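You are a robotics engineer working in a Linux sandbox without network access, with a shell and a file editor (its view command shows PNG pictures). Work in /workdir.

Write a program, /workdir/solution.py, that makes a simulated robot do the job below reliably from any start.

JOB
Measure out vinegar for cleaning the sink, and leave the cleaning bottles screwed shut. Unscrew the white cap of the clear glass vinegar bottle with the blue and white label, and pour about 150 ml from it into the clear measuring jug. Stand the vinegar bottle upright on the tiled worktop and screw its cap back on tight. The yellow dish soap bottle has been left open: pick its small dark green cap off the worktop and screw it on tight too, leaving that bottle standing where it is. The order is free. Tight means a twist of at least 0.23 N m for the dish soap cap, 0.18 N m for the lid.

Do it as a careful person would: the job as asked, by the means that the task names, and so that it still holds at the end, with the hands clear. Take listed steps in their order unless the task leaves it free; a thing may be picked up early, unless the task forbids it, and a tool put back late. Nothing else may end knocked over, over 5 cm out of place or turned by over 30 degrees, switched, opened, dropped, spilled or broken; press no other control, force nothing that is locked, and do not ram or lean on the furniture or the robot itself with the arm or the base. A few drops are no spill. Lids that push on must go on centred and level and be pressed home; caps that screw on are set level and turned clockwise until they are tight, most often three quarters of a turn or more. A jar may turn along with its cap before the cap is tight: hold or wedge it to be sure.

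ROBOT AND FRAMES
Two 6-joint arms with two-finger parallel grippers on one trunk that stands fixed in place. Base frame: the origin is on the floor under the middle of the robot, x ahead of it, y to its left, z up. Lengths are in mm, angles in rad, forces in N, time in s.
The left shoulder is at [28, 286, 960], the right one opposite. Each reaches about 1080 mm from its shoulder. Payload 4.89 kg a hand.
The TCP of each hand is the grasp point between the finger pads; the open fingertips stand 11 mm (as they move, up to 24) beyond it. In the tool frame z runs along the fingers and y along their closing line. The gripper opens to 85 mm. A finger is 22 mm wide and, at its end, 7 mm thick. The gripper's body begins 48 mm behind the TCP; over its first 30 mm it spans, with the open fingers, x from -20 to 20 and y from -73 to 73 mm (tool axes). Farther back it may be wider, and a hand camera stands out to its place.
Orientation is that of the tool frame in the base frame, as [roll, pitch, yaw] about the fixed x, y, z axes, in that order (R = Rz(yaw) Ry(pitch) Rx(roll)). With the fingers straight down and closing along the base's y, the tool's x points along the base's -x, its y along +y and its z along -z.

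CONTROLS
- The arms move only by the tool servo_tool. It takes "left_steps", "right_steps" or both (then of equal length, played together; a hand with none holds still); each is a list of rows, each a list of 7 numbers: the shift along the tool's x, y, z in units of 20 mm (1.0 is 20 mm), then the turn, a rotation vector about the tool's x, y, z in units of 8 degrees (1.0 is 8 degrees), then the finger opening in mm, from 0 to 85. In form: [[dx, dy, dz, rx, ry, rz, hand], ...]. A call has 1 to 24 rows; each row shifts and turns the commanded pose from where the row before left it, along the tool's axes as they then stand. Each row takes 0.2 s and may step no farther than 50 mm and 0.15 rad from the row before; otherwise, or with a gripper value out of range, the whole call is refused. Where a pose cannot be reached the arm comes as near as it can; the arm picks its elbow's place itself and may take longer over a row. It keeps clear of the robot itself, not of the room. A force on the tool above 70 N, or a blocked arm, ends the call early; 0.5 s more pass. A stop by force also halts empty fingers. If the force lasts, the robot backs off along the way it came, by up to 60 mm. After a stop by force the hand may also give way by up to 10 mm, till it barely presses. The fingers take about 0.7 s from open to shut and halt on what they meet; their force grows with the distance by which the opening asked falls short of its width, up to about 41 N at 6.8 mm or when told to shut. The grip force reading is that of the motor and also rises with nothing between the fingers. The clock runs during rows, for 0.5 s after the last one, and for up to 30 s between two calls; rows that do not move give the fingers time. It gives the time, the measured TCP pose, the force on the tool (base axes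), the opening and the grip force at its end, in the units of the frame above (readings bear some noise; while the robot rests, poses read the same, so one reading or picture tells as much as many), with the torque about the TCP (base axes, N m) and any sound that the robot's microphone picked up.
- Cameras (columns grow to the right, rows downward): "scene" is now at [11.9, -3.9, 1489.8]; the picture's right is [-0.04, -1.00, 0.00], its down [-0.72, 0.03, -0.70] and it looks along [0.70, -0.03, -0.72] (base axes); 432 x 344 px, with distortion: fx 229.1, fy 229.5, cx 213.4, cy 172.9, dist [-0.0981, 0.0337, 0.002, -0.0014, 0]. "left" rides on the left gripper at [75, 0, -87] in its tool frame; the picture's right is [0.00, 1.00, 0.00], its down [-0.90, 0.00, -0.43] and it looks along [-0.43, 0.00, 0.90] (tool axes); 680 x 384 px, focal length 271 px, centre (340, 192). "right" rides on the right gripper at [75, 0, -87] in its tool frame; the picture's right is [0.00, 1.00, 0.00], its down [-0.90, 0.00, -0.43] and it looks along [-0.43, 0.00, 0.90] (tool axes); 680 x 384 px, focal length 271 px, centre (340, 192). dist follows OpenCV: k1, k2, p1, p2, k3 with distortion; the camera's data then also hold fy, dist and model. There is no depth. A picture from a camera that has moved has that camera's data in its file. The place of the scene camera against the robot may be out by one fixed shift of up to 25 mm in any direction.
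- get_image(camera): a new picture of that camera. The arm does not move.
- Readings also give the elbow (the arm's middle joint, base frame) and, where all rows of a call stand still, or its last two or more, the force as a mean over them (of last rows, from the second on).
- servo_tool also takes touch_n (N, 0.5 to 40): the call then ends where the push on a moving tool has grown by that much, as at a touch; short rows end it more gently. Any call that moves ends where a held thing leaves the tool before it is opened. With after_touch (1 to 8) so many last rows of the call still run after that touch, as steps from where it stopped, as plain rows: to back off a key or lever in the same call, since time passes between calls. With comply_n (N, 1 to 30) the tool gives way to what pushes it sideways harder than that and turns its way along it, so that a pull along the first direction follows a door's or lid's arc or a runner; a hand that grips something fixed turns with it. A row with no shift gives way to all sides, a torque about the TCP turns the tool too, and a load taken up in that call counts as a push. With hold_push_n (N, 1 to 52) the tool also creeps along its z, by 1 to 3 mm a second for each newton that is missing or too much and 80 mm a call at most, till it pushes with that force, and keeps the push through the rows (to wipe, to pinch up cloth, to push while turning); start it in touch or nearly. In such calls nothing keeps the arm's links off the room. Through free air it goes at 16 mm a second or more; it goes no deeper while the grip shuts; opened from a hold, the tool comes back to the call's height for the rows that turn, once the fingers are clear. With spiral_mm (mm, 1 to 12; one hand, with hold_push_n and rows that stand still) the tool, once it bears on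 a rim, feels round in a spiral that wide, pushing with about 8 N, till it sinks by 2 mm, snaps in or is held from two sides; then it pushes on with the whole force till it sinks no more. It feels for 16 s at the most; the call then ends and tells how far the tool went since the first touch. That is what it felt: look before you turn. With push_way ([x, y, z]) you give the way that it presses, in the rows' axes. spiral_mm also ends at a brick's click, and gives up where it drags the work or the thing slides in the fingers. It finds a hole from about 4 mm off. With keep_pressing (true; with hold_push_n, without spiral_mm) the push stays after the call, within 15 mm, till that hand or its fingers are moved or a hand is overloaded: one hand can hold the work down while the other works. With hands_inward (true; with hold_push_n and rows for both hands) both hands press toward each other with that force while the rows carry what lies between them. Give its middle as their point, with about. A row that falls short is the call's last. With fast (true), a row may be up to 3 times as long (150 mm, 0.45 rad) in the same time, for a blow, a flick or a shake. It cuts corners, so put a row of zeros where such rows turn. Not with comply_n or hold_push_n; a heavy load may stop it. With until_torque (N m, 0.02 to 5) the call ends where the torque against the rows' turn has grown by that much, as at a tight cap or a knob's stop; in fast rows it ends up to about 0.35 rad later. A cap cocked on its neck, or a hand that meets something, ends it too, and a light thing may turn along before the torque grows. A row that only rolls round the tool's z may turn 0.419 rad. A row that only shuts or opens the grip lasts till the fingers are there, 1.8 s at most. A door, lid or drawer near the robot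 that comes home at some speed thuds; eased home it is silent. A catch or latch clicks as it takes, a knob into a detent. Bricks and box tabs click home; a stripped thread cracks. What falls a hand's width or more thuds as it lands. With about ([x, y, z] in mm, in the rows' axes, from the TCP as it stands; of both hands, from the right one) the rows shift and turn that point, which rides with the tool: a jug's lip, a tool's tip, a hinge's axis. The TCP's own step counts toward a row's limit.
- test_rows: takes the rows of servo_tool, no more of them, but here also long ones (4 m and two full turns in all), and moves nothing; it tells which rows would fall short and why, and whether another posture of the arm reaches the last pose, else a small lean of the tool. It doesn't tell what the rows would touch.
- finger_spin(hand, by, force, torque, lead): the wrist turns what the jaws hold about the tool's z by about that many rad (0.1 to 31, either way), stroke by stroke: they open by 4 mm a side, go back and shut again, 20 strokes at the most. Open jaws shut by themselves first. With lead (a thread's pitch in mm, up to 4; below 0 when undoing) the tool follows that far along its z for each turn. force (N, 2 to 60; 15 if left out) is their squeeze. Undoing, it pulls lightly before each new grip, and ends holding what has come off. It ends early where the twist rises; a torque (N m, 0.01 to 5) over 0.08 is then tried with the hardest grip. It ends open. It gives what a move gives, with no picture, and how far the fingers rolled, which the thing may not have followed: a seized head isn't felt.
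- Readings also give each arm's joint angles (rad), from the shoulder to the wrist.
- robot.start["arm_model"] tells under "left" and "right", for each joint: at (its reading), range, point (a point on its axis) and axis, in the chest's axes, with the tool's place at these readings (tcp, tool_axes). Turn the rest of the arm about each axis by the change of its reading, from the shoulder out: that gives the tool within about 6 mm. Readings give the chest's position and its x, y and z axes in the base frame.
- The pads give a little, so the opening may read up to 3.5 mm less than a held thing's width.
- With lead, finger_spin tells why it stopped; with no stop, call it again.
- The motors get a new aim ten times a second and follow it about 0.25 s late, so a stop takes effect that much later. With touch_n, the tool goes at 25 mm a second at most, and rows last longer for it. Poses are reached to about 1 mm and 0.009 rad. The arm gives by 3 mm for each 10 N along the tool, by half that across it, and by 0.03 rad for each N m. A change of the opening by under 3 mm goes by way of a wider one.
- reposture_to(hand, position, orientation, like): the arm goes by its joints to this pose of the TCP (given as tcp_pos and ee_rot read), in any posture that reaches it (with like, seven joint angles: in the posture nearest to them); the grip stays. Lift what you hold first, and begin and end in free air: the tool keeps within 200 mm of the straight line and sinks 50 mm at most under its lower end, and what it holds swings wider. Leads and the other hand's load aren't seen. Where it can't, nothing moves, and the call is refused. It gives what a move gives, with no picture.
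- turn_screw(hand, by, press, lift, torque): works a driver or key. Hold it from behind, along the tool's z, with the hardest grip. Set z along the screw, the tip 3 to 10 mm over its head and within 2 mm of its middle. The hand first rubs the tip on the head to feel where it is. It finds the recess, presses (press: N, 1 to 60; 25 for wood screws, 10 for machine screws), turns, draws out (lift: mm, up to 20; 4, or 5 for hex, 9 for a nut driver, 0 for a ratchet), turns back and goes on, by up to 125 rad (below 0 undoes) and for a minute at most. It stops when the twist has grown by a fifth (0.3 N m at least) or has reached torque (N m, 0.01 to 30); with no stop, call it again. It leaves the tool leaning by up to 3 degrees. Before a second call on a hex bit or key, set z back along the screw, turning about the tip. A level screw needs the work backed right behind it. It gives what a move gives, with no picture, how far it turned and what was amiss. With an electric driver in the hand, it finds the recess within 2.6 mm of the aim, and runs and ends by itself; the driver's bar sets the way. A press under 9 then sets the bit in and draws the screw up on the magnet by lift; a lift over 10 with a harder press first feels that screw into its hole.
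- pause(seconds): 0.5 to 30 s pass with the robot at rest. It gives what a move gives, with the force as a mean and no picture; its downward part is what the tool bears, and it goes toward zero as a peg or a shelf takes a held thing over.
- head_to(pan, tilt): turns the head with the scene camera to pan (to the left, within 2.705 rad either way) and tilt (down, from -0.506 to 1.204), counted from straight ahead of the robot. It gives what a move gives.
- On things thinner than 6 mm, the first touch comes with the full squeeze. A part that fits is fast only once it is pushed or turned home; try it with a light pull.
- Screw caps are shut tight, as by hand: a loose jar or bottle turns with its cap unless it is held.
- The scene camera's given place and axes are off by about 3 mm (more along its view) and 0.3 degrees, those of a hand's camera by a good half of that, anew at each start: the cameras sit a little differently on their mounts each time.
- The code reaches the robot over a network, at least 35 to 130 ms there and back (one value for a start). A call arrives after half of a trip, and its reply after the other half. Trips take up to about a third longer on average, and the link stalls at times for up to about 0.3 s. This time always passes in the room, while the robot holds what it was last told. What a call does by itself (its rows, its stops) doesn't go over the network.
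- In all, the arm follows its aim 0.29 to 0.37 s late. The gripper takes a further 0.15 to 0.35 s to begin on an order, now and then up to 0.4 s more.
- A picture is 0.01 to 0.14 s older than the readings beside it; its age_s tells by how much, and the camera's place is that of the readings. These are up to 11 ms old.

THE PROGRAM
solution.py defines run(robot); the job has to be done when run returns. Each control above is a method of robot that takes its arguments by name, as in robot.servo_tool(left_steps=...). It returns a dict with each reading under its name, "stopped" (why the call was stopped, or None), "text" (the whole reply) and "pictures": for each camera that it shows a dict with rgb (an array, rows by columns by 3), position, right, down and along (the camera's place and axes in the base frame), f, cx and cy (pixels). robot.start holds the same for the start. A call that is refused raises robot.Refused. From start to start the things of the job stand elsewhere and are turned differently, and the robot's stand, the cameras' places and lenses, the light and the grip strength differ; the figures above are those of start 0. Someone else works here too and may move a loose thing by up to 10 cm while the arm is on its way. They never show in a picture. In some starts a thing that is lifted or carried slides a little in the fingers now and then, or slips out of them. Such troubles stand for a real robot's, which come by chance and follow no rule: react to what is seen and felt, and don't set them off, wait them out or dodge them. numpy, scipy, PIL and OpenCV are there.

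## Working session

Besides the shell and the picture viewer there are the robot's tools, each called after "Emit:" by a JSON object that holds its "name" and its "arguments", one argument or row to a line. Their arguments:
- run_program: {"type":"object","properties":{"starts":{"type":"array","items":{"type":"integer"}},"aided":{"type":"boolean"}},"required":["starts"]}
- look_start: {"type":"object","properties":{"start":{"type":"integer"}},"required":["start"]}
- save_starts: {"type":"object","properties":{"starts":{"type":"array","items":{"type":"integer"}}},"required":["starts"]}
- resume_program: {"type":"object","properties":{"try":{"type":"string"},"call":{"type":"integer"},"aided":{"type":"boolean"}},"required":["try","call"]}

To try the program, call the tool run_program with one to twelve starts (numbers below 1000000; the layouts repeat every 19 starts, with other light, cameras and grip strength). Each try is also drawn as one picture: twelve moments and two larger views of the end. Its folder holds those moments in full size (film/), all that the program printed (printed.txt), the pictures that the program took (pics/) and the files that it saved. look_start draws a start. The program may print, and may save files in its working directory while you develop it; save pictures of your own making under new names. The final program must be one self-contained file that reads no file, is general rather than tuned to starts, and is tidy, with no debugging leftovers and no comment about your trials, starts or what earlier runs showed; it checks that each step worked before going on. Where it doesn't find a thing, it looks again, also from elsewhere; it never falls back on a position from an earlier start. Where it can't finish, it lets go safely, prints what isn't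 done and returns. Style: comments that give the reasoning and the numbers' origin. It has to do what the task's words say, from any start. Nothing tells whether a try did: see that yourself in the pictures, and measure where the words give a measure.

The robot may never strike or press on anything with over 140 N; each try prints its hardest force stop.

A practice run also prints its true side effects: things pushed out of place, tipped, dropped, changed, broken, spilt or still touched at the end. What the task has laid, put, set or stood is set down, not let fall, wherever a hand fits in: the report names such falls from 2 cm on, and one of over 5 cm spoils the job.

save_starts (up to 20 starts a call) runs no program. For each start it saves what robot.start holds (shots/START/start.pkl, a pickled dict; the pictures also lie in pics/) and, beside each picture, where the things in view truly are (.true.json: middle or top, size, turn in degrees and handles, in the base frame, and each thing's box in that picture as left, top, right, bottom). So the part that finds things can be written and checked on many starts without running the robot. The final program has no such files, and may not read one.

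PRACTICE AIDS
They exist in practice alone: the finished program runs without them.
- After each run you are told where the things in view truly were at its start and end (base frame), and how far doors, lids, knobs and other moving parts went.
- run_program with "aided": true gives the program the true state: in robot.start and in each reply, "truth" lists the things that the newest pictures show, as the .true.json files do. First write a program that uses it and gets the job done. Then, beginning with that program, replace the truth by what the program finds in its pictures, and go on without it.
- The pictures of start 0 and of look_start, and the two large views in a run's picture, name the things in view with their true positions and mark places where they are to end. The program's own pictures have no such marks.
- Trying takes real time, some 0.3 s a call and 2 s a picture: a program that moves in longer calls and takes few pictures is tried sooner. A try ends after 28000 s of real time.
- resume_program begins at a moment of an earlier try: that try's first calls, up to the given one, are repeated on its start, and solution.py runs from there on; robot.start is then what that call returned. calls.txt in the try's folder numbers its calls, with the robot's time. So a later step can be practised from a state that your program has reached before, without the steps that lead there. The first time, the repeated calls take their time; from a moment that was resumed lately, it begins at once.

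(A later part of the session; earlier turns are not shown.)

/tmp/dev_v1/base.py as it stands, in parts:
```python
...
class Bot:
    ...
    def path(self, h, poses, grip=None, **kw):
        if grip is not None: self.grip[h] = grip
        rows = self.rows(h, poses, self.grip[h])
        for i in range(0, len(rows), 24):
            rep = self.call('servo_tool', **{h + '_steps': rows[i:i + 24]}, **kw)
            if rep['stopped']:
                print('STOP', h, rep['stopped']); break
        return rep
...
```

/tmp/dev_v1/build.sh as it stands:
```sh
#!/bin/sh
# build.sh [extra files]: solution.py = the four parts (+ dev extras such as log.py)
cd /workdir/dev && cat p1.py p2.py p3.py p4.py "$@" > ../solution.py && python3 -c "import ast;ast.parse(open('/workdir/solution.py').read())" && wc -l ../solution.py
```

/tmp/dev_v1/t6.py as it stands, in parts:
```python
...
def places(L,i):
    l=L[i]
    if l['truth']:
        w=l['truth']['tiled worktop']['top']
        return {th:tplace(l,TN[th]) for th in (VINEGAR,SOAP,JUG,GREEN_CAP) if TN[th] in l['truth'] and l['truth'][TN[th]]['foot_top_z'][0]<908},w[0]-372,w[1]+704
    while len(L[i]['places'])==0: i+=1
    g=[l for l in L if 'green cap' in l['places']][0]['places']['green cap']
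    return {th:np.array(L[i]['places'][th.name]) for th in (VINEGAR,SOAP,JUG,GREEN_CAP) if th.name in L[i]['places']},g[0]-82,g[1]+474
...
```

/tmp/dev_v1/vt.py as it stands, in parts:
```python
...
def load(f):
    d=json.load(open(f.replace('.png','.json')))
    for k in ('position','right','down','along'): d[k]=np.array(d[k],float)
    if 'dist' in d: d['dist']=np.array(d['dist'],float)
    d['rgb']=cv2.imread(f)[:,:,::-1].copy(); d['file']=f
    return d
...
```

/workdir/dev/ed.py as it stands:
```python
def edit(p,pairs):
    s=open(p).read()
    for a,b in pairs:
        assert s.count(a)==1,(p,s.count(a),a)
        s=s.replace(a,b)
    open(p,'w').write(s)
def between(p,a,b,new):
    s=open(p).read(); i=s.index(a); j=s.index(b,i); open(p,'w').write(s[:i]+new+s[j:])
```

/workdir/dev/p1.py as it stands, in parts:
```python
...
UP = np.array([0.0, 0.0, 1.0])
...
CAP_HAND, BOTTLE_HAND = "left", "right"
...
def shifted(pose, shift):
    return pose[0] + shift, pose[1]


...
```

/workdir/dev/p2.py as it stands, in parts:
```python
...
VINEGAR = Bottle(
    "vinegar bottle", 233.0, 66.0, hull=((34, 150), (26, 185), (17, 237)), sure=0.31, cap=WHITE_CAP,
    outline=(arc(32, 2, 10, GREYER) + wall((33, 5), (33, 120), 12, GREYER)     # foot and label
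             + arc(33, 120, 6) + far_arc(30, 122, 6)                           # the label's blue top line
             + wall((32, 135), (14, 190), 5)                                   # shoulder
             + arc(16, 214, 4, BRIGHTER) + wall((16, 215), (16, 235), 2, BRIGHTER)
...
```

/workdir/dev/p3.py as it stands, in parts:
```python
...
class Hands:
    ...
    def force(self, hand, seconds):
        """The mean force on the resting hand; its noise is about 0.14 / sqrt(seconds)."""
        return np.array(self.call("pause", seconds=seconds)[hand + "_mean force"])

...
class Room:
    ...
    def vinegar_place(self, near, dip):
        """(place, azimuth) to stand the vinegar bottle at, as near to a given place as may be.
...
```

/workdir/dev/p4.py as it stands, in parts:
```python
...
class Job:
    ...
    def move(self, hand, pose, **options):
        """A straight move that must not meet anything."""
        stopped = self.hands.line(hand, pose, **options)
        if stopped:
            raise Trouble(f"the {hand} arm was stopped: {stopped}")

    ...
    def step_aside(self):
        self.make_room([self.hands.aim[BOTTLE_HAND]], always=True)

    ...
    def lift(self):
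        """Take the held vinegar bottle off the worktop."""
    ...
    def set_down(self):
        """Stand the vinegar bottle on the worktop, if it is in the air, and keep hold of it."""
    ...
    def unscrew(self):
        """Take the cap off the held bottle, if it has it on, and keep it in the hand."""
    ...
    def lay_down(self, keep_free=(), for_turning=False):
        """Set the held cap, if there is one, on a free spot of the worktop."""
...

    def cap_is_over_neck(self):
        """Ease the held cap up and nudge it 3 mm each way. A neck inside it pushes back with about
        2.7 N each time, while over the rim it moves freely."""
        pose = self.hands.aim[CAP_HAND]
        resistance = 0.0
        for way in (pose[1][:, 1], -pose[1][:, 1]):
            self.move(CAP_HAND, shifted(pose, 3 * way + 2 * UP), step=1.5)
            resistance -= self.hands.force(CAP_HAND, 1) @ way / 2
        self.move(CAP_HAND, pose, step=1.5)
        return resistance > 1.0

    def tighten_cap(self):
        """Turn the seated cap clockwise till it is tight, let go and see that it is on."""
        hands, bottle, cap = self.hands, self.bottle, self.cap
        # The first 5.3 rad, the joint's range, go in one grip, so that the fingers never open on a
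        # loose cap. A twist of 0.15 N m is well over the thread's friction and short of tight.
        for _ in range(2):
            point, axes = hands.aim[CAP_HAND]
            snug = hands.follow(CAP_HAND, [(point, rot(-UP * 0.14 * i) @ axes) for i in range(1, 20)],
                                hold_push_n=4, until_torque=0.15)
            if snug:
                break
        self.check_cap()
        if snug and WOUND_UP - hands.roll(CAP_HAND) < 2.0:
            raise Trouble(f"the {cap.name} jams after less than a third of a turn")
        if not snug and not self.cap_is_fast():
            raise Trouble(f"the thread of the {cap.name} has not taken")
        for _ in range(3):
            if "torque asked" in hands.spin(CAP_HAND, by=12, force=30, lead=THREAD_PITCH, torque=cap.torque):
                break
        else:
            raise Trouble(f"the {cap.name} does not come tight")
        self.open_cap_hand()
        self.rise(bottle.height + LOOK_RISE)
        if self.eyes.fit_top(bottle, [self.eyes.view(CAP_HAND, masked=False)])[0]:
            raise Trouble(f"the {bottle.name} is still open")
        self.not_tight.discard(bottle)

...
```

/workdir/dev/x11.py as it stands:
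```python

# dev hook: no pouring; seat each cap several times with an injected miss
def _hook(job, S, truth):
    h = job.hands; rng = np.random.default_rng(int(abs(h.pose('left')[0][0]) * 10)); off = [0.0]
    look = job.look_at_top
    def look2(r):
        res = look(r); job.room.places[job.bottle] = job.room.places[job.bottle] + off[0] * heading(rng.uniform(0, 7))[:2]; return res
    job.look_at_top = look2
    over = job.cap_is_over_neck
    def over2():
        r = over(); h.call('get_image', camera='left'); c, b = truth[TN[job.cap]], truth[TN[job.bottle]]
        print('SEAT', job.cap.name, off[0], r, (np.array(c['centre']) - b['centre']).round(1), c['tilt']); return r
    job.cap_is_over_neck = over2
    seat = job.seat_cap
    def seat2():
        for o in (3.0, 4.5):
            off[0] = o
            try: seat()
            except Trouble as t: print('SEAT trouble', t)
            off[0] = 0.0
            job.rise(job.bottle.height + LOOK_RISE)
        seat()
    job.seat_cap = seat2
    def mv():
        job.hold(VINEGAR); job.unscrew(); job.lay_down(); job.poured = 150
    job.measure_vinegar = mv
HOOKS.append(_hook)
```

Emit:
{"name": "run_program", "arguments": {
  "starts": [164,150,152,170,168,157],
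  "aided": true
}}

```text
start 164: the program ran to its end; ended at 487 s after 213 calls; force stops 0; side effects: none; picture: runs/039_start164/film.png
truly, at the start (base frame, mm): vinegar bottle middle [623.0, -3.0, 1019.0], turned 164.0 degrees; measuring jug middle [591.0, -424.0, 975.0], turned -168.0 degrees; tiled worktop top [870.0, -80.0, 903.0], turned -90.0 degrees; dish soap bottle middle [765.0, 270.0, 996.0], turned -93.0 degrees; lid middle [623.0, -3.0, 1130.0], turned 164.0 degrees
truly, at the end (base frame, mm): vinegar bottle middle [624.0, -4.0, 1019.0], turned 163.0 degrees; measuring jug middle [591.0, -424.0, 975.0], turned -168.0 degrees; tiled worktop top [870.0, -80.0, 903.0], turned -90.0 degrees; dish soap bottle middle [767.0, 266.0, 996.0], turned -93.0 degrees; dish soap cap middle [767.0, 266.0, 1084.0], turned 137.0 degrees; kettle lid middle [896.0, 494.0, 1118.0], turned to -0.0 degrees (shut 0.0, open 82.0); lid middle [624.0, -4.0, 1131.0], turned 159.0 degrees; kettle switch middle [822.0, 412.0, 941.0], turned to 0.0 degrees (shut 0.0, open 14.0); kettle middle [905.0, 467.0, 1017.0], turned -70.0 degrees; kettle base middle [894.0, 497.0, 914.0], turned -70.0 degrees
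truly, parts that move: kettle switch turns from 0 (shut) to 14 (open) degrees: 0 at the start, 0 to 0 on the way, 0 at the end; kettle lid turns from 0 (shut) to 82 (open) degrees: -0 at the start, -0 to -0 on the way, -0 at the end

start 150: the program ran to its end; ended at 536 s after 226 calls; force stops 0; side effects: none; picture: runs/039_start150/film.png
truly, at the start (base frame, mm): vinegar bottle middle [596.0, 52.0, 1019.0], turned -77.0 degrees; measuring jug middle [535.0, -188.0, 975.0], turned 142.0 degrees; tiled worktop top [770.0, -30.0, 903.0], turned -90.0 degrees; dish soap bottle middle [622.0, 214.0, 996.0], turned 171.0 degrees; lid middle [596.0, 52.0, 1130.0], turned -77.0 degrees; dish soap cap middle [480.0, 200.0, 911.0], turned -90.0 degrees
truly, at the end (base frame, mm): vinegar bottle middle [596.0, 49.0, 1019.0], turned -78.0 degrees; measuring jug middle [535.0, -188.0, 975.0], turned 142.0 degrees; tiled worktop top [770.0, -30.0, 903.0], turned -90.0 degrees; dish soap bottle middle [623.0, 210.0, 996.0], turned 168.0 degrees; dish soap cap middle [623.0, 210.0, 1084.0], turned 161.0 degrees; kettle lid middle [796.0, 544.0, 1118.0], turned to -0.0 degrees (shut 0.0, open 82.0); kettle switch middle [722.0, 462.0, 941.0], turned to 0.0 degrees (shut 0.0, open 14.0); kettle middle [805.0, 517.0, 1017.0], turned -70.0 degrees; lid middle [596.0, 49.0, 1131.0], turned -69.0 degrees; kettle base middle [794.0, 547.0, 914.0], turned -70.0 degrees
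truly, parts that move: kettle lid turns from 0 (shut) to 82 (open) degrees: -0 at the start, -0 to -0 on the way, -0 at the end; kettle switch turns from 0 (shut) to 14 (open) degrees: 0 at the start, 0 to 0 on the way, 0 at the end; food waste caddy lid turns from 0 (shut) to 108 (open) degrees: -0 at the start, -0 to -0 on the way, -0 at the end

start 152: the program ran to its end; ended at 504 s after 218 calls; force stops 0; side effects: none; picture: runs/039_start152/film.png
truly, at the start (base frame, mm): vinegar bottle middle [594.0, -32.0, 1019.0], turned -110.0 degrees; measuring jug middle [591.0, -341.0, 975.0], turned -105.0 degrees; tiled worktop top [820.0, -30.0, 903.0], turned -90.0 degrees; dish soap bottle middle [751.0, 108.0, 996.0], turned 129.0 degrees; lid middle [594.0, -32.0, 1130.0], turned -110.0 degrees; dish soap cap middle [530.0, 200.0, 911.0], turned -90.0 degrees
truly, at the end (base frame, mm): vinegar bottle middle [595.0, -31.0, 1019.0], turned -108.0 degrees; measuring jug middle [590.0, -345.0, 975.0], turned -106.0 degrees; tiled worktop top [820.0, -30.0, 903.0], turned -90.0 degrees; dish soap bottle middle [751.0, 108.0, 996.0], turned 128.0 degrees; kettle lid middle [846.0, 544.0, 1118.0], turned to -0.0 degrees (shut 0.0, open 82.0); lid middle [595.0, -31.0, 1131.0], turned 99.0 degrees; kettle switch middle [772.0, 462.0, 941.0], turned to 0.0 degrees (shut 0.0, open 14.0); kettle middle [855.0, 517.0, 1017.0], turned -70.0 degrees; dish soap cap middle [751.0, 108.0, 1084.0], turned 152.0 degrees; kettle base middle [844.0, 547.0, 914.0], turned -70.0 degrees
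truly, parts that move: kettle switch turns from 0 (shut) to 14 (open) degrees: 0 at the start, 0 to 0 on the way, 0 at the end; kettle lid turns from 0 (shut) to 82 (open) degrees: -0 at the start, -0 to -0 on the way, -0 at the end; food waste caddy lid turns from 0 (shut) to 108 (open) degrees: -0 at the start, -0 to -0 on the way, -0 at the end

start 170: the program ran to its end; ended at 466 s after 209 calls; force stops 0; side effects: none; picture: runs/039_start170/film.png
truly, at the start (base frame, mm): vinegar bottle middle [633.0, 171.0, 1019.0], turned -3.0 degrees; measuring jug middle [540.0, -132.0, 975.0], turned 25.0 degrees; tiled worktop top [820.0, 20.0, 903.0], turned -90.0 degrees; dish soap bottle middle [755.0, 200.0, 996.0], turned 148.0 degrees; lid middle [633.0, 171.0, 1130.0], turned -3.0 degrees; dish soap cap middle [530.0, 250.0, 911.0], turned -90.0 degrees
truly, at the end (base frame, mm): vinegar bottle middle [634.0, 170.0, 1019.0], turned -5.0 degrees; measuring jug middle [540.0, -132.0, 975.0], turned 25.0 degrees; tiled worktop top [820.0, 20.0, 903.0], turned -90.0 degrees; dish soap bottle middle [755.0, 200.0, 996.0], turned 148.0 degrees; kettle lid middle [846.0, 594.0, 1118.0], turned to -0.0 degrees (shut 0.0, open 82.0); lid middle [634.0, 170.0, 1131.0], turned 32.0 degrees; kettle switch middle [772.0, 512.0, 941.0], turned to 0.0 degrees (shut 0.0, open 14.0); dish soap cap middle [755.0, 200.0, 1084.0], turned 158.0 degrees; kettle middle [855.0, 567.0, 1017.0], turned -70.0 degrees; kettle base middle [844.0, 597.0, 914.0], turned -70.0 degrees
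truly, parts that move: kettle lid turns from 0 (shut) to 82 (open) degrees: -0 at the start, -0 to -0 on the way, -0 at the end; kettle switch turns from 0 (shut) to 14 (open) degrees: 0 at the start, 0 to 0 on the way, 0 at the end; food waste caddy lid turns from 0 (shut) to 108 (open) degrees: -0 at the start, -0 to -0 on the way, -0 at the end

start 168: the program ran to its end; ended at 543 s after 224 calls; force stops 0; side effects: none; picture: runs/039_start168/film.png
truly, at the start (base frame, mm): vinegar bottle middle [566.0, 63.0, 1019.0], turned 41.0 degrees; measuring jug middle [581.0, -78.0, 975.0], turned -13.0 degrees; tiled worktop top [820.0, 20.0, 903.0], turned -90.0 degrees; dish soap bottle middle [680.0, 346.0, 996.0], turned -13.0 degrees; lid middle [566.0, 63.0, 1130.0], turned 41.0 degrees; dish soap cap middle [530.0, 250.0, 911.0], turned -90.0 degrees
truly, at the end (base frame, mm): vinegar bottle middle [566.0, 64.0, 1019.0], turned 43.0 degrees; measuring jug middle [581.0, -78.0, 975.0], turned -13.0 degrees; tiled worktop top [820.0, 20.0, 903.0], turned -90.0 degrees; dish soap bottle middle [680.0, 344.0, 996.0], turned -10.0 degrees; dish soap cap middle [680.0, 344.0, 1084.0], turned 171.0 degrees; kettle lid middle [846.0, 594.0, 1118.0], turned to -0.0 degrees (shut 0.0, open 82.0); kettle switch middle [772.0, 512.0, 941.0], turned to 0.0 degrees (shut 0.0, open 14.0); kettle middle [855.0, 567.0, 1017.0], turned -70.0 degrees; lid middle [566.0, 64.0, 1131.0], turned 84.0 degrees; kettle base middle [844.0, 597.0, 914.0], turned -70.0 degrees
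truly, parts that move: kettle lid turns from 0 (shut) to 82 (open) degrees: -0 at the start, -0 to -0 on the way, -0 at the end; kettle switch turns from 0 (shut) to 14 (open) degrees: 0 at the start, 0 to 0 on the way, 0 at the end

start 157: the program ran to its end; ended at 367 s after 166 calls; force stops 0; side effects: none; picture: runs/039_start157/film.png
truly, at the start (base frame, mm): vinegar bottle middle [563.0, 29.0, 1019.0], turned 133.0 degrees; measuring jug middle [500.0, -349.0, 975.0], turned -103.0 degrees; tiled worktop top [770.0, -80.0, 903.0], turned -90.0 degrees; dish soap bottle middle [672.0, 68.0, 996.0], turned 97.0 degrees; lid middle [563.0, 29.0, 1130.0], turned 133.0 degrees; dish soap cap middle [480.0, 150.0, 911.0], turned -90.0 degrees
truly, at the end (base frame, mm): vinegar bottle middle [563.0, 28.0, 1019.0], turned 133.0 degrees; measuring jug middle [500.0, -349.0, 975.0], turned -103.0 degrees; tiled worktop top [770.0, -80.0, 903.0], turned -90.0 degrees; dish soap bottle middle [672.0, 68.0, 996.0], turned 97.0 degrees; kettle lid middle [796.0, 494.0, 1118.0], turned to -0.0 degrees (shut 0.0, open 82.0); kettle switch middle [722.0, 412.0, 941.0], turned to 0.0 degrees (shut 0.0, open 14.0); kettle middle [805.0, 467.0, 1017.0], turned -70.0 degrees; lid middle [563.0, 28.0, 1130.0], turned 172.0 degrees; dish soap cap middle [489.0, 185.0, 911.0], turned -87.0 degrees; kettle base middle [794.0, 497.0, 914.0], turned -70.0 degrees
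truly, parts that move: kettle lid turns from 0 (shut) to 82 (open) degrees: -0 at the start, -0 to -0 on the way, -0 at the end; kettle switch turns from 0 (shut) to 14 (open) degrees: 0 at the start, 0 to 0 on the way, 0 at the end
```

```bash
cd /workdir; for s in 164 150 152 170 168 157; do echo "## $s"; grep -E 'SEAT|nudge|over |Trouble|Poured|CRASH|MOVED|SHIFTED' runs/039_start$s/printed.txt | sed 's/  */ /g' | awk '/nudge/{gsub(/[\[\]]/," "); printf "%s ", $3; next} {print}' | cut -c1-150 | paste -sd' ' | sed 's/over True/\n  T/g; s/over False/\n  F/g'; done
```

```text
## 164
-2. 3.6  
  T 3.2 [ 0.2 -0.2] SEAT white cap 3.0 True [ -1. 2. 125.] 1 -3.1 1.6  
  T 4.7 [0.4 0.9] SEAT white cap 4.5 True [ -2. 3. 125.] 2 -2.1 2.7  
  T 7.7 [0.4 1.8] SEAT white cap 0.0 True [ 1. 1. 121.] 1 -1.8 2.9  
  T 4.5 [0.5 1.4] SEAT green cap 3.0 True [ 6. 0. 101.] 0 -1.7 2.  
  T 2.9 [0.1 1. ] SEAT green cap 4.5 True [ 6. -1. 101.] 0 -3.8 0.9  
  T 5.6 [-0.9 0.2] SEAT green cap 0.0 True [ 0. -1. 98.] 0 Poured 150 ml by weight. All done.
## 150
-1.5 0.1  
  F 4.0 [-0.5 1.1] SEAT white cap 3.0 False [ -1. -1. 121.] 0 1.7 5.1  
  T 11.2 [5.5 3.7] SEAT white cap 3.0 True [ 2. 0. 114.] 1 -1.1 0.5  
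  F 0.6 [0.6 1.4] SEAT white cap 4.5 False [ 8. 5. 125.] 0 -1.9 1.6  
  T 0.6 [-1.5 -5.2] SEAT white cap 4.5 True [ 6. -2. 125.] 0 -1.2 0.9  
  T 4.1 [-0.1 0.2] SEAT white cap 0.0 True [ 0. 1. 121.] 1 -3.4 3.  
  T 9.0 [-0.2 -0.3] SEAT green cap 3.0 True [ 1. 0. 91.] 0 -1.3 0.9  
  T -1.3 [-0.2 1.9] SEAT green cap 4.5 True [ -4. 3. 101.] 0 -4.5 2.9  
  T 9.1 [ 0.4 -0.5] SEAT green cap 0.0 True [ 0. 0. 91.] 0 Poured 150 ml by weight. All done.
## 152
-1.7 1.4  
  T -0.3 [0.6 1. ] SEAT white cap 3.0 True [ 6. -1. 125.] 1 -2.5 1.5  
  T 3.8 [ 0.1 -0.4] SEAT white cap 4.5 True [ -1. 1. 122.] 0 -0.9 1.2  
  T -0.8 [1. 0.6] SEAT white cap 0.0 True [ 4. -2. 125.] 0 -1.2 0.6  
  F -0.6 [0.6 1.3] SEAT green cap 3.0 False [ 4. -2. 101.] 1 -1.6 3.2  
  T 9.0 [-2.4 4. ] SEAT green cap 3.0 True [ 1. 1. 92.] 1 -1. 1.5  
  T 0.3 [-0.1 1.2] SEAT green cap 4.5 True [ 5. 4. 101.] 1 -2.9 3.7  
  T 9.5 [-0.4 0.3] SEAT green cap 0.0 True [ 0. 0. 91.] 0 Poured 150 ml by weight. All done.
## 170
-2.4 2.  
  T 1.4 [0.2 0.8] SEAT white cap 3.0 True [ 0. 4. 125.] 0 -1.6 1.4  
  T 1.0 [-0.3 0.9] SEAT white cap 4.5 True [ 1. -4. 125.] 0 -3. 3.4  
  T 13.3 [-0.6 0.1] SEAT white cap 0.0 True [ 0. 0. 114.] 0 -2.5 4.8  
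  T 11.2 [ 0.8 -0.6] SEAT green cap 3.0 True [ 0. 0. 91.] 0 -1.1 1.  
  T 1.2 [0.7 1. ] SEAT green cap 4.5 True [ 5. 4. 101.] 1 -3. 4.8  
  T 10.5 [-0.3 -0.3] SEAT green cap 0.0 True [ 1. 0. 91.] 0 Poured 150 ml by weight. All done.
## 168
-1.5 0.9  
  T 0.5 [0.8 0.6] SEAT white cap 3.0 True [ 4. 2. 125.] 1 -1. 0.9  
  F 1.0 [1.8 1. ] SEAT white cap 4.5 False [ 2. 6. 125.] 0 -1.9 1.8  
  T 12.1 [-1.3 -4.1] SEAT white cap 4.5 True [ -1. 0. 114.] 0 -3.1 3.1  
  T 12.5 [-0.1 -0.1] SEAT white cap 0.0 True [ 0. 0. 114.] 0 -0.8 0.5  
  F 2.5 [0.8 0.9] SEAT green cap 3.0 False [-1. -2. 98.] 0 4.7 10.8  
  T 8.9 [-2.1 8.7] SEAT green cap 3.0 True [-2. 1. 91.] 2 -0.9 1.3  
  T -0.4 [0.1 1.4] SEAT green cap 4.5 True [ 4. 4. 101.] 1 -2.6 4.7  
  T 9.5 [0.8 0.3] SEAT green cap 0.0 True [ 0. 0. 91.] 0 Poured 150 ml by weight. All done.
## 157
-1.5 1.6  
  T 0.7 [0.7 0.4] SEAT white cap 3.0 True [ -2. 0. 125.] 1 -1.4 1.7  
  T 0.0 [1.5 0.4] SEAT white cap 4.5 True [ -2. 4. 125.] 0 -3.2 3.5  
  T 11.9 [ 0.2 -0.1] SEAT white cap 0.0 True [ 0. 0. 114.] 0 Trouble: there is no room to grasp the dish soap bottle Trouble: there is no room to grasp the dish soap bottle Trouble: there is no room to grasp the dish soap bottle Poured 150 ml by weight. Not done: the dish soap bottle is not screwed shut
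```

```bash
cd /workdir && grep -v '^ *$' runs/039_start157/printed.txt | tail -50 | cut -c1-220
```

```text
   top vinegar bottle True [[563.0, 28.5], [563.3, 28.5]] err [-0.9  0.5] [[0.44, 0.53], [0.24, 0.32]]
   reach 26.0 0.6 [ 0.3  0.1 25.3]
   >> 94 216.0 servo_tool ['stopped in row 9 (left hand): the force on the tool changed by as much as was asked; the commanded p']
   nudge [ 1.6 -3.2 -3.9] 11.9
   nudge [ 0.2  3.5 -4.8] 11.9
   over True 11.9 [ 0.2 -0.1]
SEAT white cap 0.0 True [  0.   0. 114.] 0
   sunk 11.9 [ 0.2 -0.1]
== 101 226.7 tighten_cap
   >> 103 234.7 servo_tool ['stopped in row 15 (left hand): the torque grew by the amount asked; the commanded pose is now the me']
   >> 104 247.5 finger_spin ['fingers rolled: 0.017', 'strokes: 2', 'stopped: the twist at the wrist rose to the torque asked for']
   roll -2.014 47.0
   top vinegar bottle False [[562.1, 28.5]] err [-1.9  0.5] [[0.16], [0.63]]
== 116 269.4 lay_down
== 116 269.4 pick_up_dish soap cap
   loc 118 green cap 1 True 0.66 [479.5 150.5] err [-0.5  0.5] 
   loc 120 green cap 1 True 0.69 [479.5 150. ] err [-0.5  0. ] 
   hollow False 0.02 0
== 124 284.4 grasp_dish soap bottle
   grasp dish soap bottle []
Trouble: there is no room to grasp the dish soap bottle
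== 124 284.4 recover
== 126 289.2 lay_down
   capplace [488. 185.]
   >> 128 294.7 servo_tool ['stopped in row 13 (left hand): the force on the tool changed by as much as was asked; the commanded ']
== 131 298.6 pick_up_dish soap cap
   loc 133 green cap 1 True 0.68 [487. 185.] err [-1.  1.] 
   loc 135 green cap 1 True 0.7 [487.  184.5] err [-1.   0.5] 
   hollow False 0.07 0
== 141 315.5 grasp_dish soap bottle
   grasp dish soap bottle []
Trouble: there is no room to grasp the dish soap bottle
== 141 315.5 recover
== 143 320.3 lay_down
   capplace [488. 185.]
   >> 145 325.9 servo_tool ['stopped in row 13 (left hand): the force on the tool changed by as much as was asked; the commanded ']
== 148 329.6 pick_up_dish soap cap
   loc 150 green cap 1 True 0.68 [488. 185.] err [0. 0.] 
   loc 152 green cap 1 True 0.7 [487.5 185. ] err [-0.5  0. ] 
   hollow False 0.09 0
== 156 344.0 grasp_dish soap bottle
   grasp dish soap bottle []
Trouble: there is no room to grasp the dish soap bottle
== 156 344.0 recover
== 158 348.8 recover
== 160 353.5 lay_down
   capplace [488. 185.]
   >> 162 359.5 servo_tool ['stopped in row 13 (left hand): the force on the tool changed by as much as was asked; the commanded ']
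Poured 150 ml by weight. Not done: the dish soap bottle is not screwed shut
cpu 21 calls 166 time 367.1
```

```bash
cd /workdir && python3 - <<'E'
import sys; sys.path.insert(0,'dev')
from ed import *
between('dev/p4.py','    def cap_is_over_neck','    def tighten_cap','''    def cap_is_over_neck(self):
        """Ease the pressed cap up, nudge it each way and set it down where it bears no side load.

        Of the 5 mm of lift, the arm's give and play take 3.5. Over the rim the cap then moves
        freely, while a neck inside it pushes back: the two arms give by about 1 mm for each N.
        """
        pose = self.hands.aim[CAP_HAND]
        side, forces = pose[1][:, 1], []
        for nudge in (-3 * side, 3 * side):
            self.move(CAP_HAND, shifted(pose, 5 * UP + nudge), step=1.5)
            forces.append(self.hands.force(CAP_HAND, 1) * [1, 1, 0])
        self.move(CAP_HAND, shifted(pose, np.mean(forces, axis=0)), step=1.5)
        return (forces[0] - forces[1]) @ side > 1.5

''')
edit('dev/x11.py',[("job.unscrew(); job.lay_down(); job.poured = 150","job.unscrew(); job.lay_down(keep_free=[job.room.vinegar_place(job.room.places[VINEGAR], job.dip)[0]]); job.step_aside(); job.lift(); job.set_down(); job.poured = 150"),("for o in (3.0, 4.5):","for o in (0.0, 2.0, 3.5):"),("        seat()\n    job.seat_cap","        off[0] = 2.5\n        try: seat()\n        finally: off[0] = 0.0\n    job.seat_cap")])
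E
dev/build.sh log.py x11.py
```

```text
1609 ../solution.py
```

Emit:
{"name": "run_program", "arguments": {
  "starts": [164,150,152,170,168,157],
  "aided": true
}}

```text
start 164: the program ran to its end; ended at 952 s after 431 calls; force stops 0; side effects: none; picture: runs/040_start164/film.png
truly, at the start (base frame, mm): vinegar bottle middle [623.0, -3.0, 1019.0], turned 164.0 degrees; measuring jug middle [591.0, -424.0, 975.0], turned -168.0 degrees; tiled worktop top [870.0, -80.0, 903.0], turned -90.0 degrees; dish soap bottle middle [765.0, 270.0, 996.0], turned -93.0 degrees; lid middle [623.0, -3.0, 1130.0], turned 164.0 degrees
truly, at the end (base frame, mm): vinegar bottle middle [591.0, 11.0, 1019.0], turned 163.0 degrees; measuring jug middle [591.0, -424.0, 975.0], turned -168.0 degrees; tiled worktop top [870.0, -80.0, 903.0], turned -90.0 degrees; dish soap bottle middle [778.0, 268.0, 996.0], turned -103.0 degrees; kettle lid middle [896.0, 494.0, 1118.0], turned to -0.0 degrees (shut 0.0, open 82.0); lid middle [591.0, 11.0, 1131.0], turned -164.0 degrees; kettle switch middle [822.0, 412.0, 941.0], turned to 0.0 degrees (shut 0.0, open 14.0); dish soap cap middle [616.0, 256.0, 911.0], turned -82.0 degrees; kettle middle [905.0, 467.0, 1017.0], turned -70.0 degrees; kettle base middle [894.0, 497.0, 914.0], turned -70.0 degrees
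truly, parts that move: kettle switch turns from 0 (shut) to 14 (open) degrees: 0 at the start, 0 to 0 on the way, 0 at the end; kettle lid turns from 0 (shut) to 82 (open) degrees: -0 at the start, -0 to -0 on the way, -0 at the end; food waste caddy lid turns from 0 (shut) to 108 (open) degrees: -0 at the start, -0 to -0 on the way, -0 at the end

start 150: the program ran to its end; ended at 674 s after 294 calls; force stops 0; side effects: none; picture: runs/040_start150/film.png
truly, at the start (base frame, mm): vinegar bottle middle [596.0, 52.0, 1019.0], turned -77.0 degrees; measuring jug middle [535.0, -188.0, 975.0], turned 142.0 degrees; tiled worktop top [770.0, -30.0, 903.0], turned -90.0 degrees; dish soap bottle middle [622.0, 214.0, 996.0], turned 171.0 degrees; lid middle [596.0, 52.0, 1130.0], turned -77.0 degrees; dish soap cap middle [480.0, 200.0, 911.0], turned -90.0 degrees
truly, at the end (base frame, mm): vinegar bottle middle [597.0, 50.0, 1019.0], turned -61.0 degrees; measuring jug middle [535.0, -188.0, 975.0], turned 142.0 degrees; tiled worktop top [770.0, -30.0, 903.0], turned -90.0 degrees; dish soap bottle middle [622.0, 212.0, 996.0], turned 169.0 degrees; dish soap cap middle [622.0, 212.0, 1084.0], turned 146.0 degrees; kettle lid middle [796.0, 544.0, 1118.0], turned to -0.0 degrees (shut 0.0, open 82.0); kettle switch middle [722.0, 462.0, 941.0], turned to 0.0 degrees (shut 0.0, open 14.0); kettle middle [805.0, 517.0, 1017.0], turned -70.0 degrees; lid middle [597.0, 50.0, 1131.0], turned -51.0 degrees; kettle base middle [794.0, 547.0, 914.0], turned -70.0 degrees
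truly, parts that move: kettle lid turns from 0 (shut) to 82 (open) degrees: -0 at the start, -0 to -0 on the way, -0 at the end; kettle switch turns from 0 (shut) to 14 (open) degrees: 0 at the start, 0 to 0 on the way, 0 at the end; food waste caddy lid turns from 0 (shut) to 108 (open) degrees: -0 at the start, -0 to -0 on the way, -0 at the end

start 152: the program ran to its end; ended at 695 s after 305 calls; force stops 0; side effects: none; picture: runs/040_start152/film.png
truly, at the start (base frame, mm): vinegar bottle middle [594.0, -32.0, 1019.0], turned -110.0 degrees; measuring jug middle [591.0, -341.0, 975.0], turned -105.0 degrees; tiled worktop top [820.0, -30.0, 903.0], turned -90.0 degrees; dish soap bottle middle [751.0, 108.0, 996.0], turned 129.0 degrees; lid middle [594.0, -32.0, 1130.0], turned -110.0 degrees; dish soap cap middle [530.0, 200.0, 911.0], turned -90.0 degrees
truly, at the end (base frame, mm): vinegar bottle middle [649.0, 293.0, 1019.0], turned -73.0 degrees; measuring jug middle [591.0, -341.0, 975.0], turned -105.0 degrees; tiled worktop top [820.0, -30.0, 903.0], turned -90.0 degrees; dish soap bottle middle [750.0, 111.0, 996.0], turned 131.0 degrees; lid middle [649.0, 293.0, 1131.0], turned -32.0 degrees; kettle lid middle [846.0, 544.0, 1118.0], turned to -0.0 degrees (shut 0.0, open 82.0); kettle switch middle [772.0, 462.0, 941.0], turned to 0.0 degrees (shut 0.0, open 14.0); kettle middle [855.0, 517.0, 1017.0], turned -70.0 degrees; dish soap cap middle [750.0, 111.0, 1084.0], turned 155.0 degrees; kettle base middle [844.0, 547.0, 914.0], turned -70.0 degrees
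truly, parts that move: kettle switch turns from 0 (shut) to 14 (open) degrees: 0 at the start, 0 to 0 on the way, 0 at the end; kettle lid turns from 0 (shut) to 82 (open) degrees: -0 at the start, -0 to -0 on the way, -0 at the end; food waste caddy lid turns from 0 (shut) to 108 (open) degrees: -0 at the start, -0 to -0 on the way, -0 at the end; food waste caddy handle turns from -94 (shut) to 94 (open) degrees: -94 at the start, -94 to -94 on the way, -94 at the end

start 170: the program ran to its end; ended at 652 s after 285 calls; force stops 0; side effects: none; picture: runs/040_start170/film.png
truly, at the start (base frame, mm): vinegar bottle middle [633.0, 171.0, 1019.0], turned -3.0 degrees; measuring jug middle [540.0, -132.0, 975.0], turned 25.0 degrees; tiled worktop top [820.0, 20.0, 903.0], turned -90.0 degrees; dish soap bottle middle [755.0, 200.0, 996.0], turned 148.0 degrees; lid middle [633.0, 171.0, 1130.0], turned -3.0 degrees; dish soap cap middle [530.0, 250.0, 911.0], turned -90.0 degrees
truly, at the end (base frame, mm): vinegar bottle middle [644.0, 324.0, 1019.0], turned 32.0 degrees; measuring jug middle [540.0, -132.0, 975.0], turned 25.0 degrees; tiled worktop top [820.0, 20.0, 903.0], turned -90.0 degrees; dish soap bottle middle [753.0, 201.0, 996.0], turned 149.0 degrees; lid middle [644.0, 324.0, 1131.0], turned 31.0 degrees; kettle lid middle [846.0, 594.0, 1118.0], turned to -0.0 degrees (shut 0.0, open 82.0); kettle switch middle [772.0, 512.0, 941.0], turned to 0.0 degrees (shut 0.0, open 14.0); dish soap cap middle [753.0, 201.0, 1084.0], turned -17.0 degrees; kettle middle [855.0, 567.0, 1017.0], turned -70.0 degrees; kettle base middle [844.0, 597.0, 914.0], turned -70.0 degrees
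truly, parts that move: kettle lid turns from 0 (shut) to 82 (open) degrees: -0 at the start, -0 to -0 on the way, -0 at the end; kettle switch turns from 0 (shut) to 14 (open) degrees: 0 at the start, 0 to 0 on the way, 0 at the end; food waste caddy lid turns from 0 (shut) to 108 (open) degrees: -0 at the start, -0 to -0 on the way, -0 at the end; left low cupboard door turns from 0 (shut) to 108 (open) degrees: 0 at the start, 0 to 0 on the way, 0 at the end

start 168: the program ran to its end; ended at 691 s after 295 calls; force stops 0; side effects: none; picture: runs/040_start168/film.png
truly, at the start (base frame, mm): vinegar bottle middle [566.0, 63.0, 1019.0], turned 41.0 degrees; measuring jug middle [581.0, -78.0, 975.0], turned -13.0 degrees; tiled worktop top [820.0, 20.0, 903.0], turned -90.0 degrees; dish soap bottle middle [680.0, 346.0, 996.0], turned -13.0 degrees; lid middle [566.0, 63.0, 1130.0], turned 41.0 degrees; dish soap cap middle [530.0, 250.0, 911.0], turned -90.0 degrees
truly, at the end (base frame, mm): vinegar bottle middle [641.0, 116.0, 1019.0], turned 46.0 degrees; measuring jug middle [581.0, -78.0, 975.0], turned -13.0 degrees; tiled worktop top [820.0, 20.0, 903.0], turned -90.0 degrees; dish soap bottle middle [679.0, 343.0, 996.0], turned -12.0 degrees; dish soap cap middle [679.0, 343.0, 1084.0], turned 170.0 degrees; kettle lid middle [846.0, 594.0, 1118.0], turned to -0.0 degrees (shut 0.0, open 82.0); kettle switch middle [772.0, 512.0, 941.0], turned to 0.0 degrees (shut 0.0, open 14.0); kettle middle [855.0, 567.0, 1017.0], turned -70.0 degrees; lid middle [641.0, 116.0, 1131.0], turned 89.0 degrees; kettle base middle [844.0, 597.0, 914.0], turned -70.0 degrees
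truly, parts that move: kettle lid turns from 0 (shut) to 82 (open) degrees: -0 at the start, -0 to -0 on the way, -0 at the end; kettle switch turns from 0 (shut) to 14 (open) degrees: 0 at the start, 0 to 0 on the way, 0 at the end; food waste caddy lid turns from 0 (shut) to 108 (open) degrees: -0 at the start, -0 to -0 on the way, -0 at the end

start 157: the program ran to its end; ended at 889 s after 396 calls; force stops 0; side effects: none; picture: runs/040_start157/film.png
truly, at the start (base frame, mm): vinegar bottle middle [563.0, 29.0, 1019.0], turned 133.0 degrees; measuring jug middle [500.0, -349.0, 975.0], turned -103.0 degrees; tiled worktop top [770.0, -80.0, 903.0], turned -90.0 degrees; dish soap bottle middle [672.0, 68.0, 996.0], turned 97.0 degrees; lid middle [563.0, 29.0, 1130.0], turned 133.0 degrees; dish soap cap middle [480.0, 150.0, 911.0], turned -90.0 degrees
truly, at the end (base frame, mm): vinegar bottle middle [598.0, 254.0, 1019.0], turned 121.0 degrees; measuring jug middle [466.0, -390.0, 975.0], turned -104.0 degrees; tiled worktop top [770.0, -80.0, 903.0], turned -90.0 degrees; dish soap bottle middle [672.0, 70.0, 996.0], turned 105.0 degrees; lid middle [598.0, 254.0, 1131.0], turned -108.0 degrees; kettle lid middle [796.0, 494.0, 1118.0], turned to -0.0 degrees (shut 0.0, open 82.0); kettle switch middle [722.0, 412.0, 941.0], turned to 0.0 degrees (shut 0.0, open 14.0); kettle middle [805.0, 467.0, 1017.0], turned -70.0 degrees; dish soap cap middle [672.0, 70.0, 1084.0], turned 85.0 degrees; kettle base middle [794.0, 497.0, 914.0], turned -70.0 degrees
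truly, parts that move: kettle lid turns from 0 (shut) to 82 (open) degrees: -0 at the start, -0 to -0 on the way, -0 at the end; kettle switch turns from 0 (shut) to 14 (open) degrees: 0 at the start, 0 to 0 on the way, 0 at the end; left low cupboard door turns from 0 (shut) to 108 (open) degrees: 0 at the start, 0 to 0 on the way, 0 at the end; food waste caddy lid turns from 0 (shut) to 108 (open) degrees: -0 at the start, -0 to -0 on the way, -0 at the end; top drawer slides from 0 (shut) to 640 (open) mm: 0 at the start, 0 to 0 on the way, 0 at the end
```

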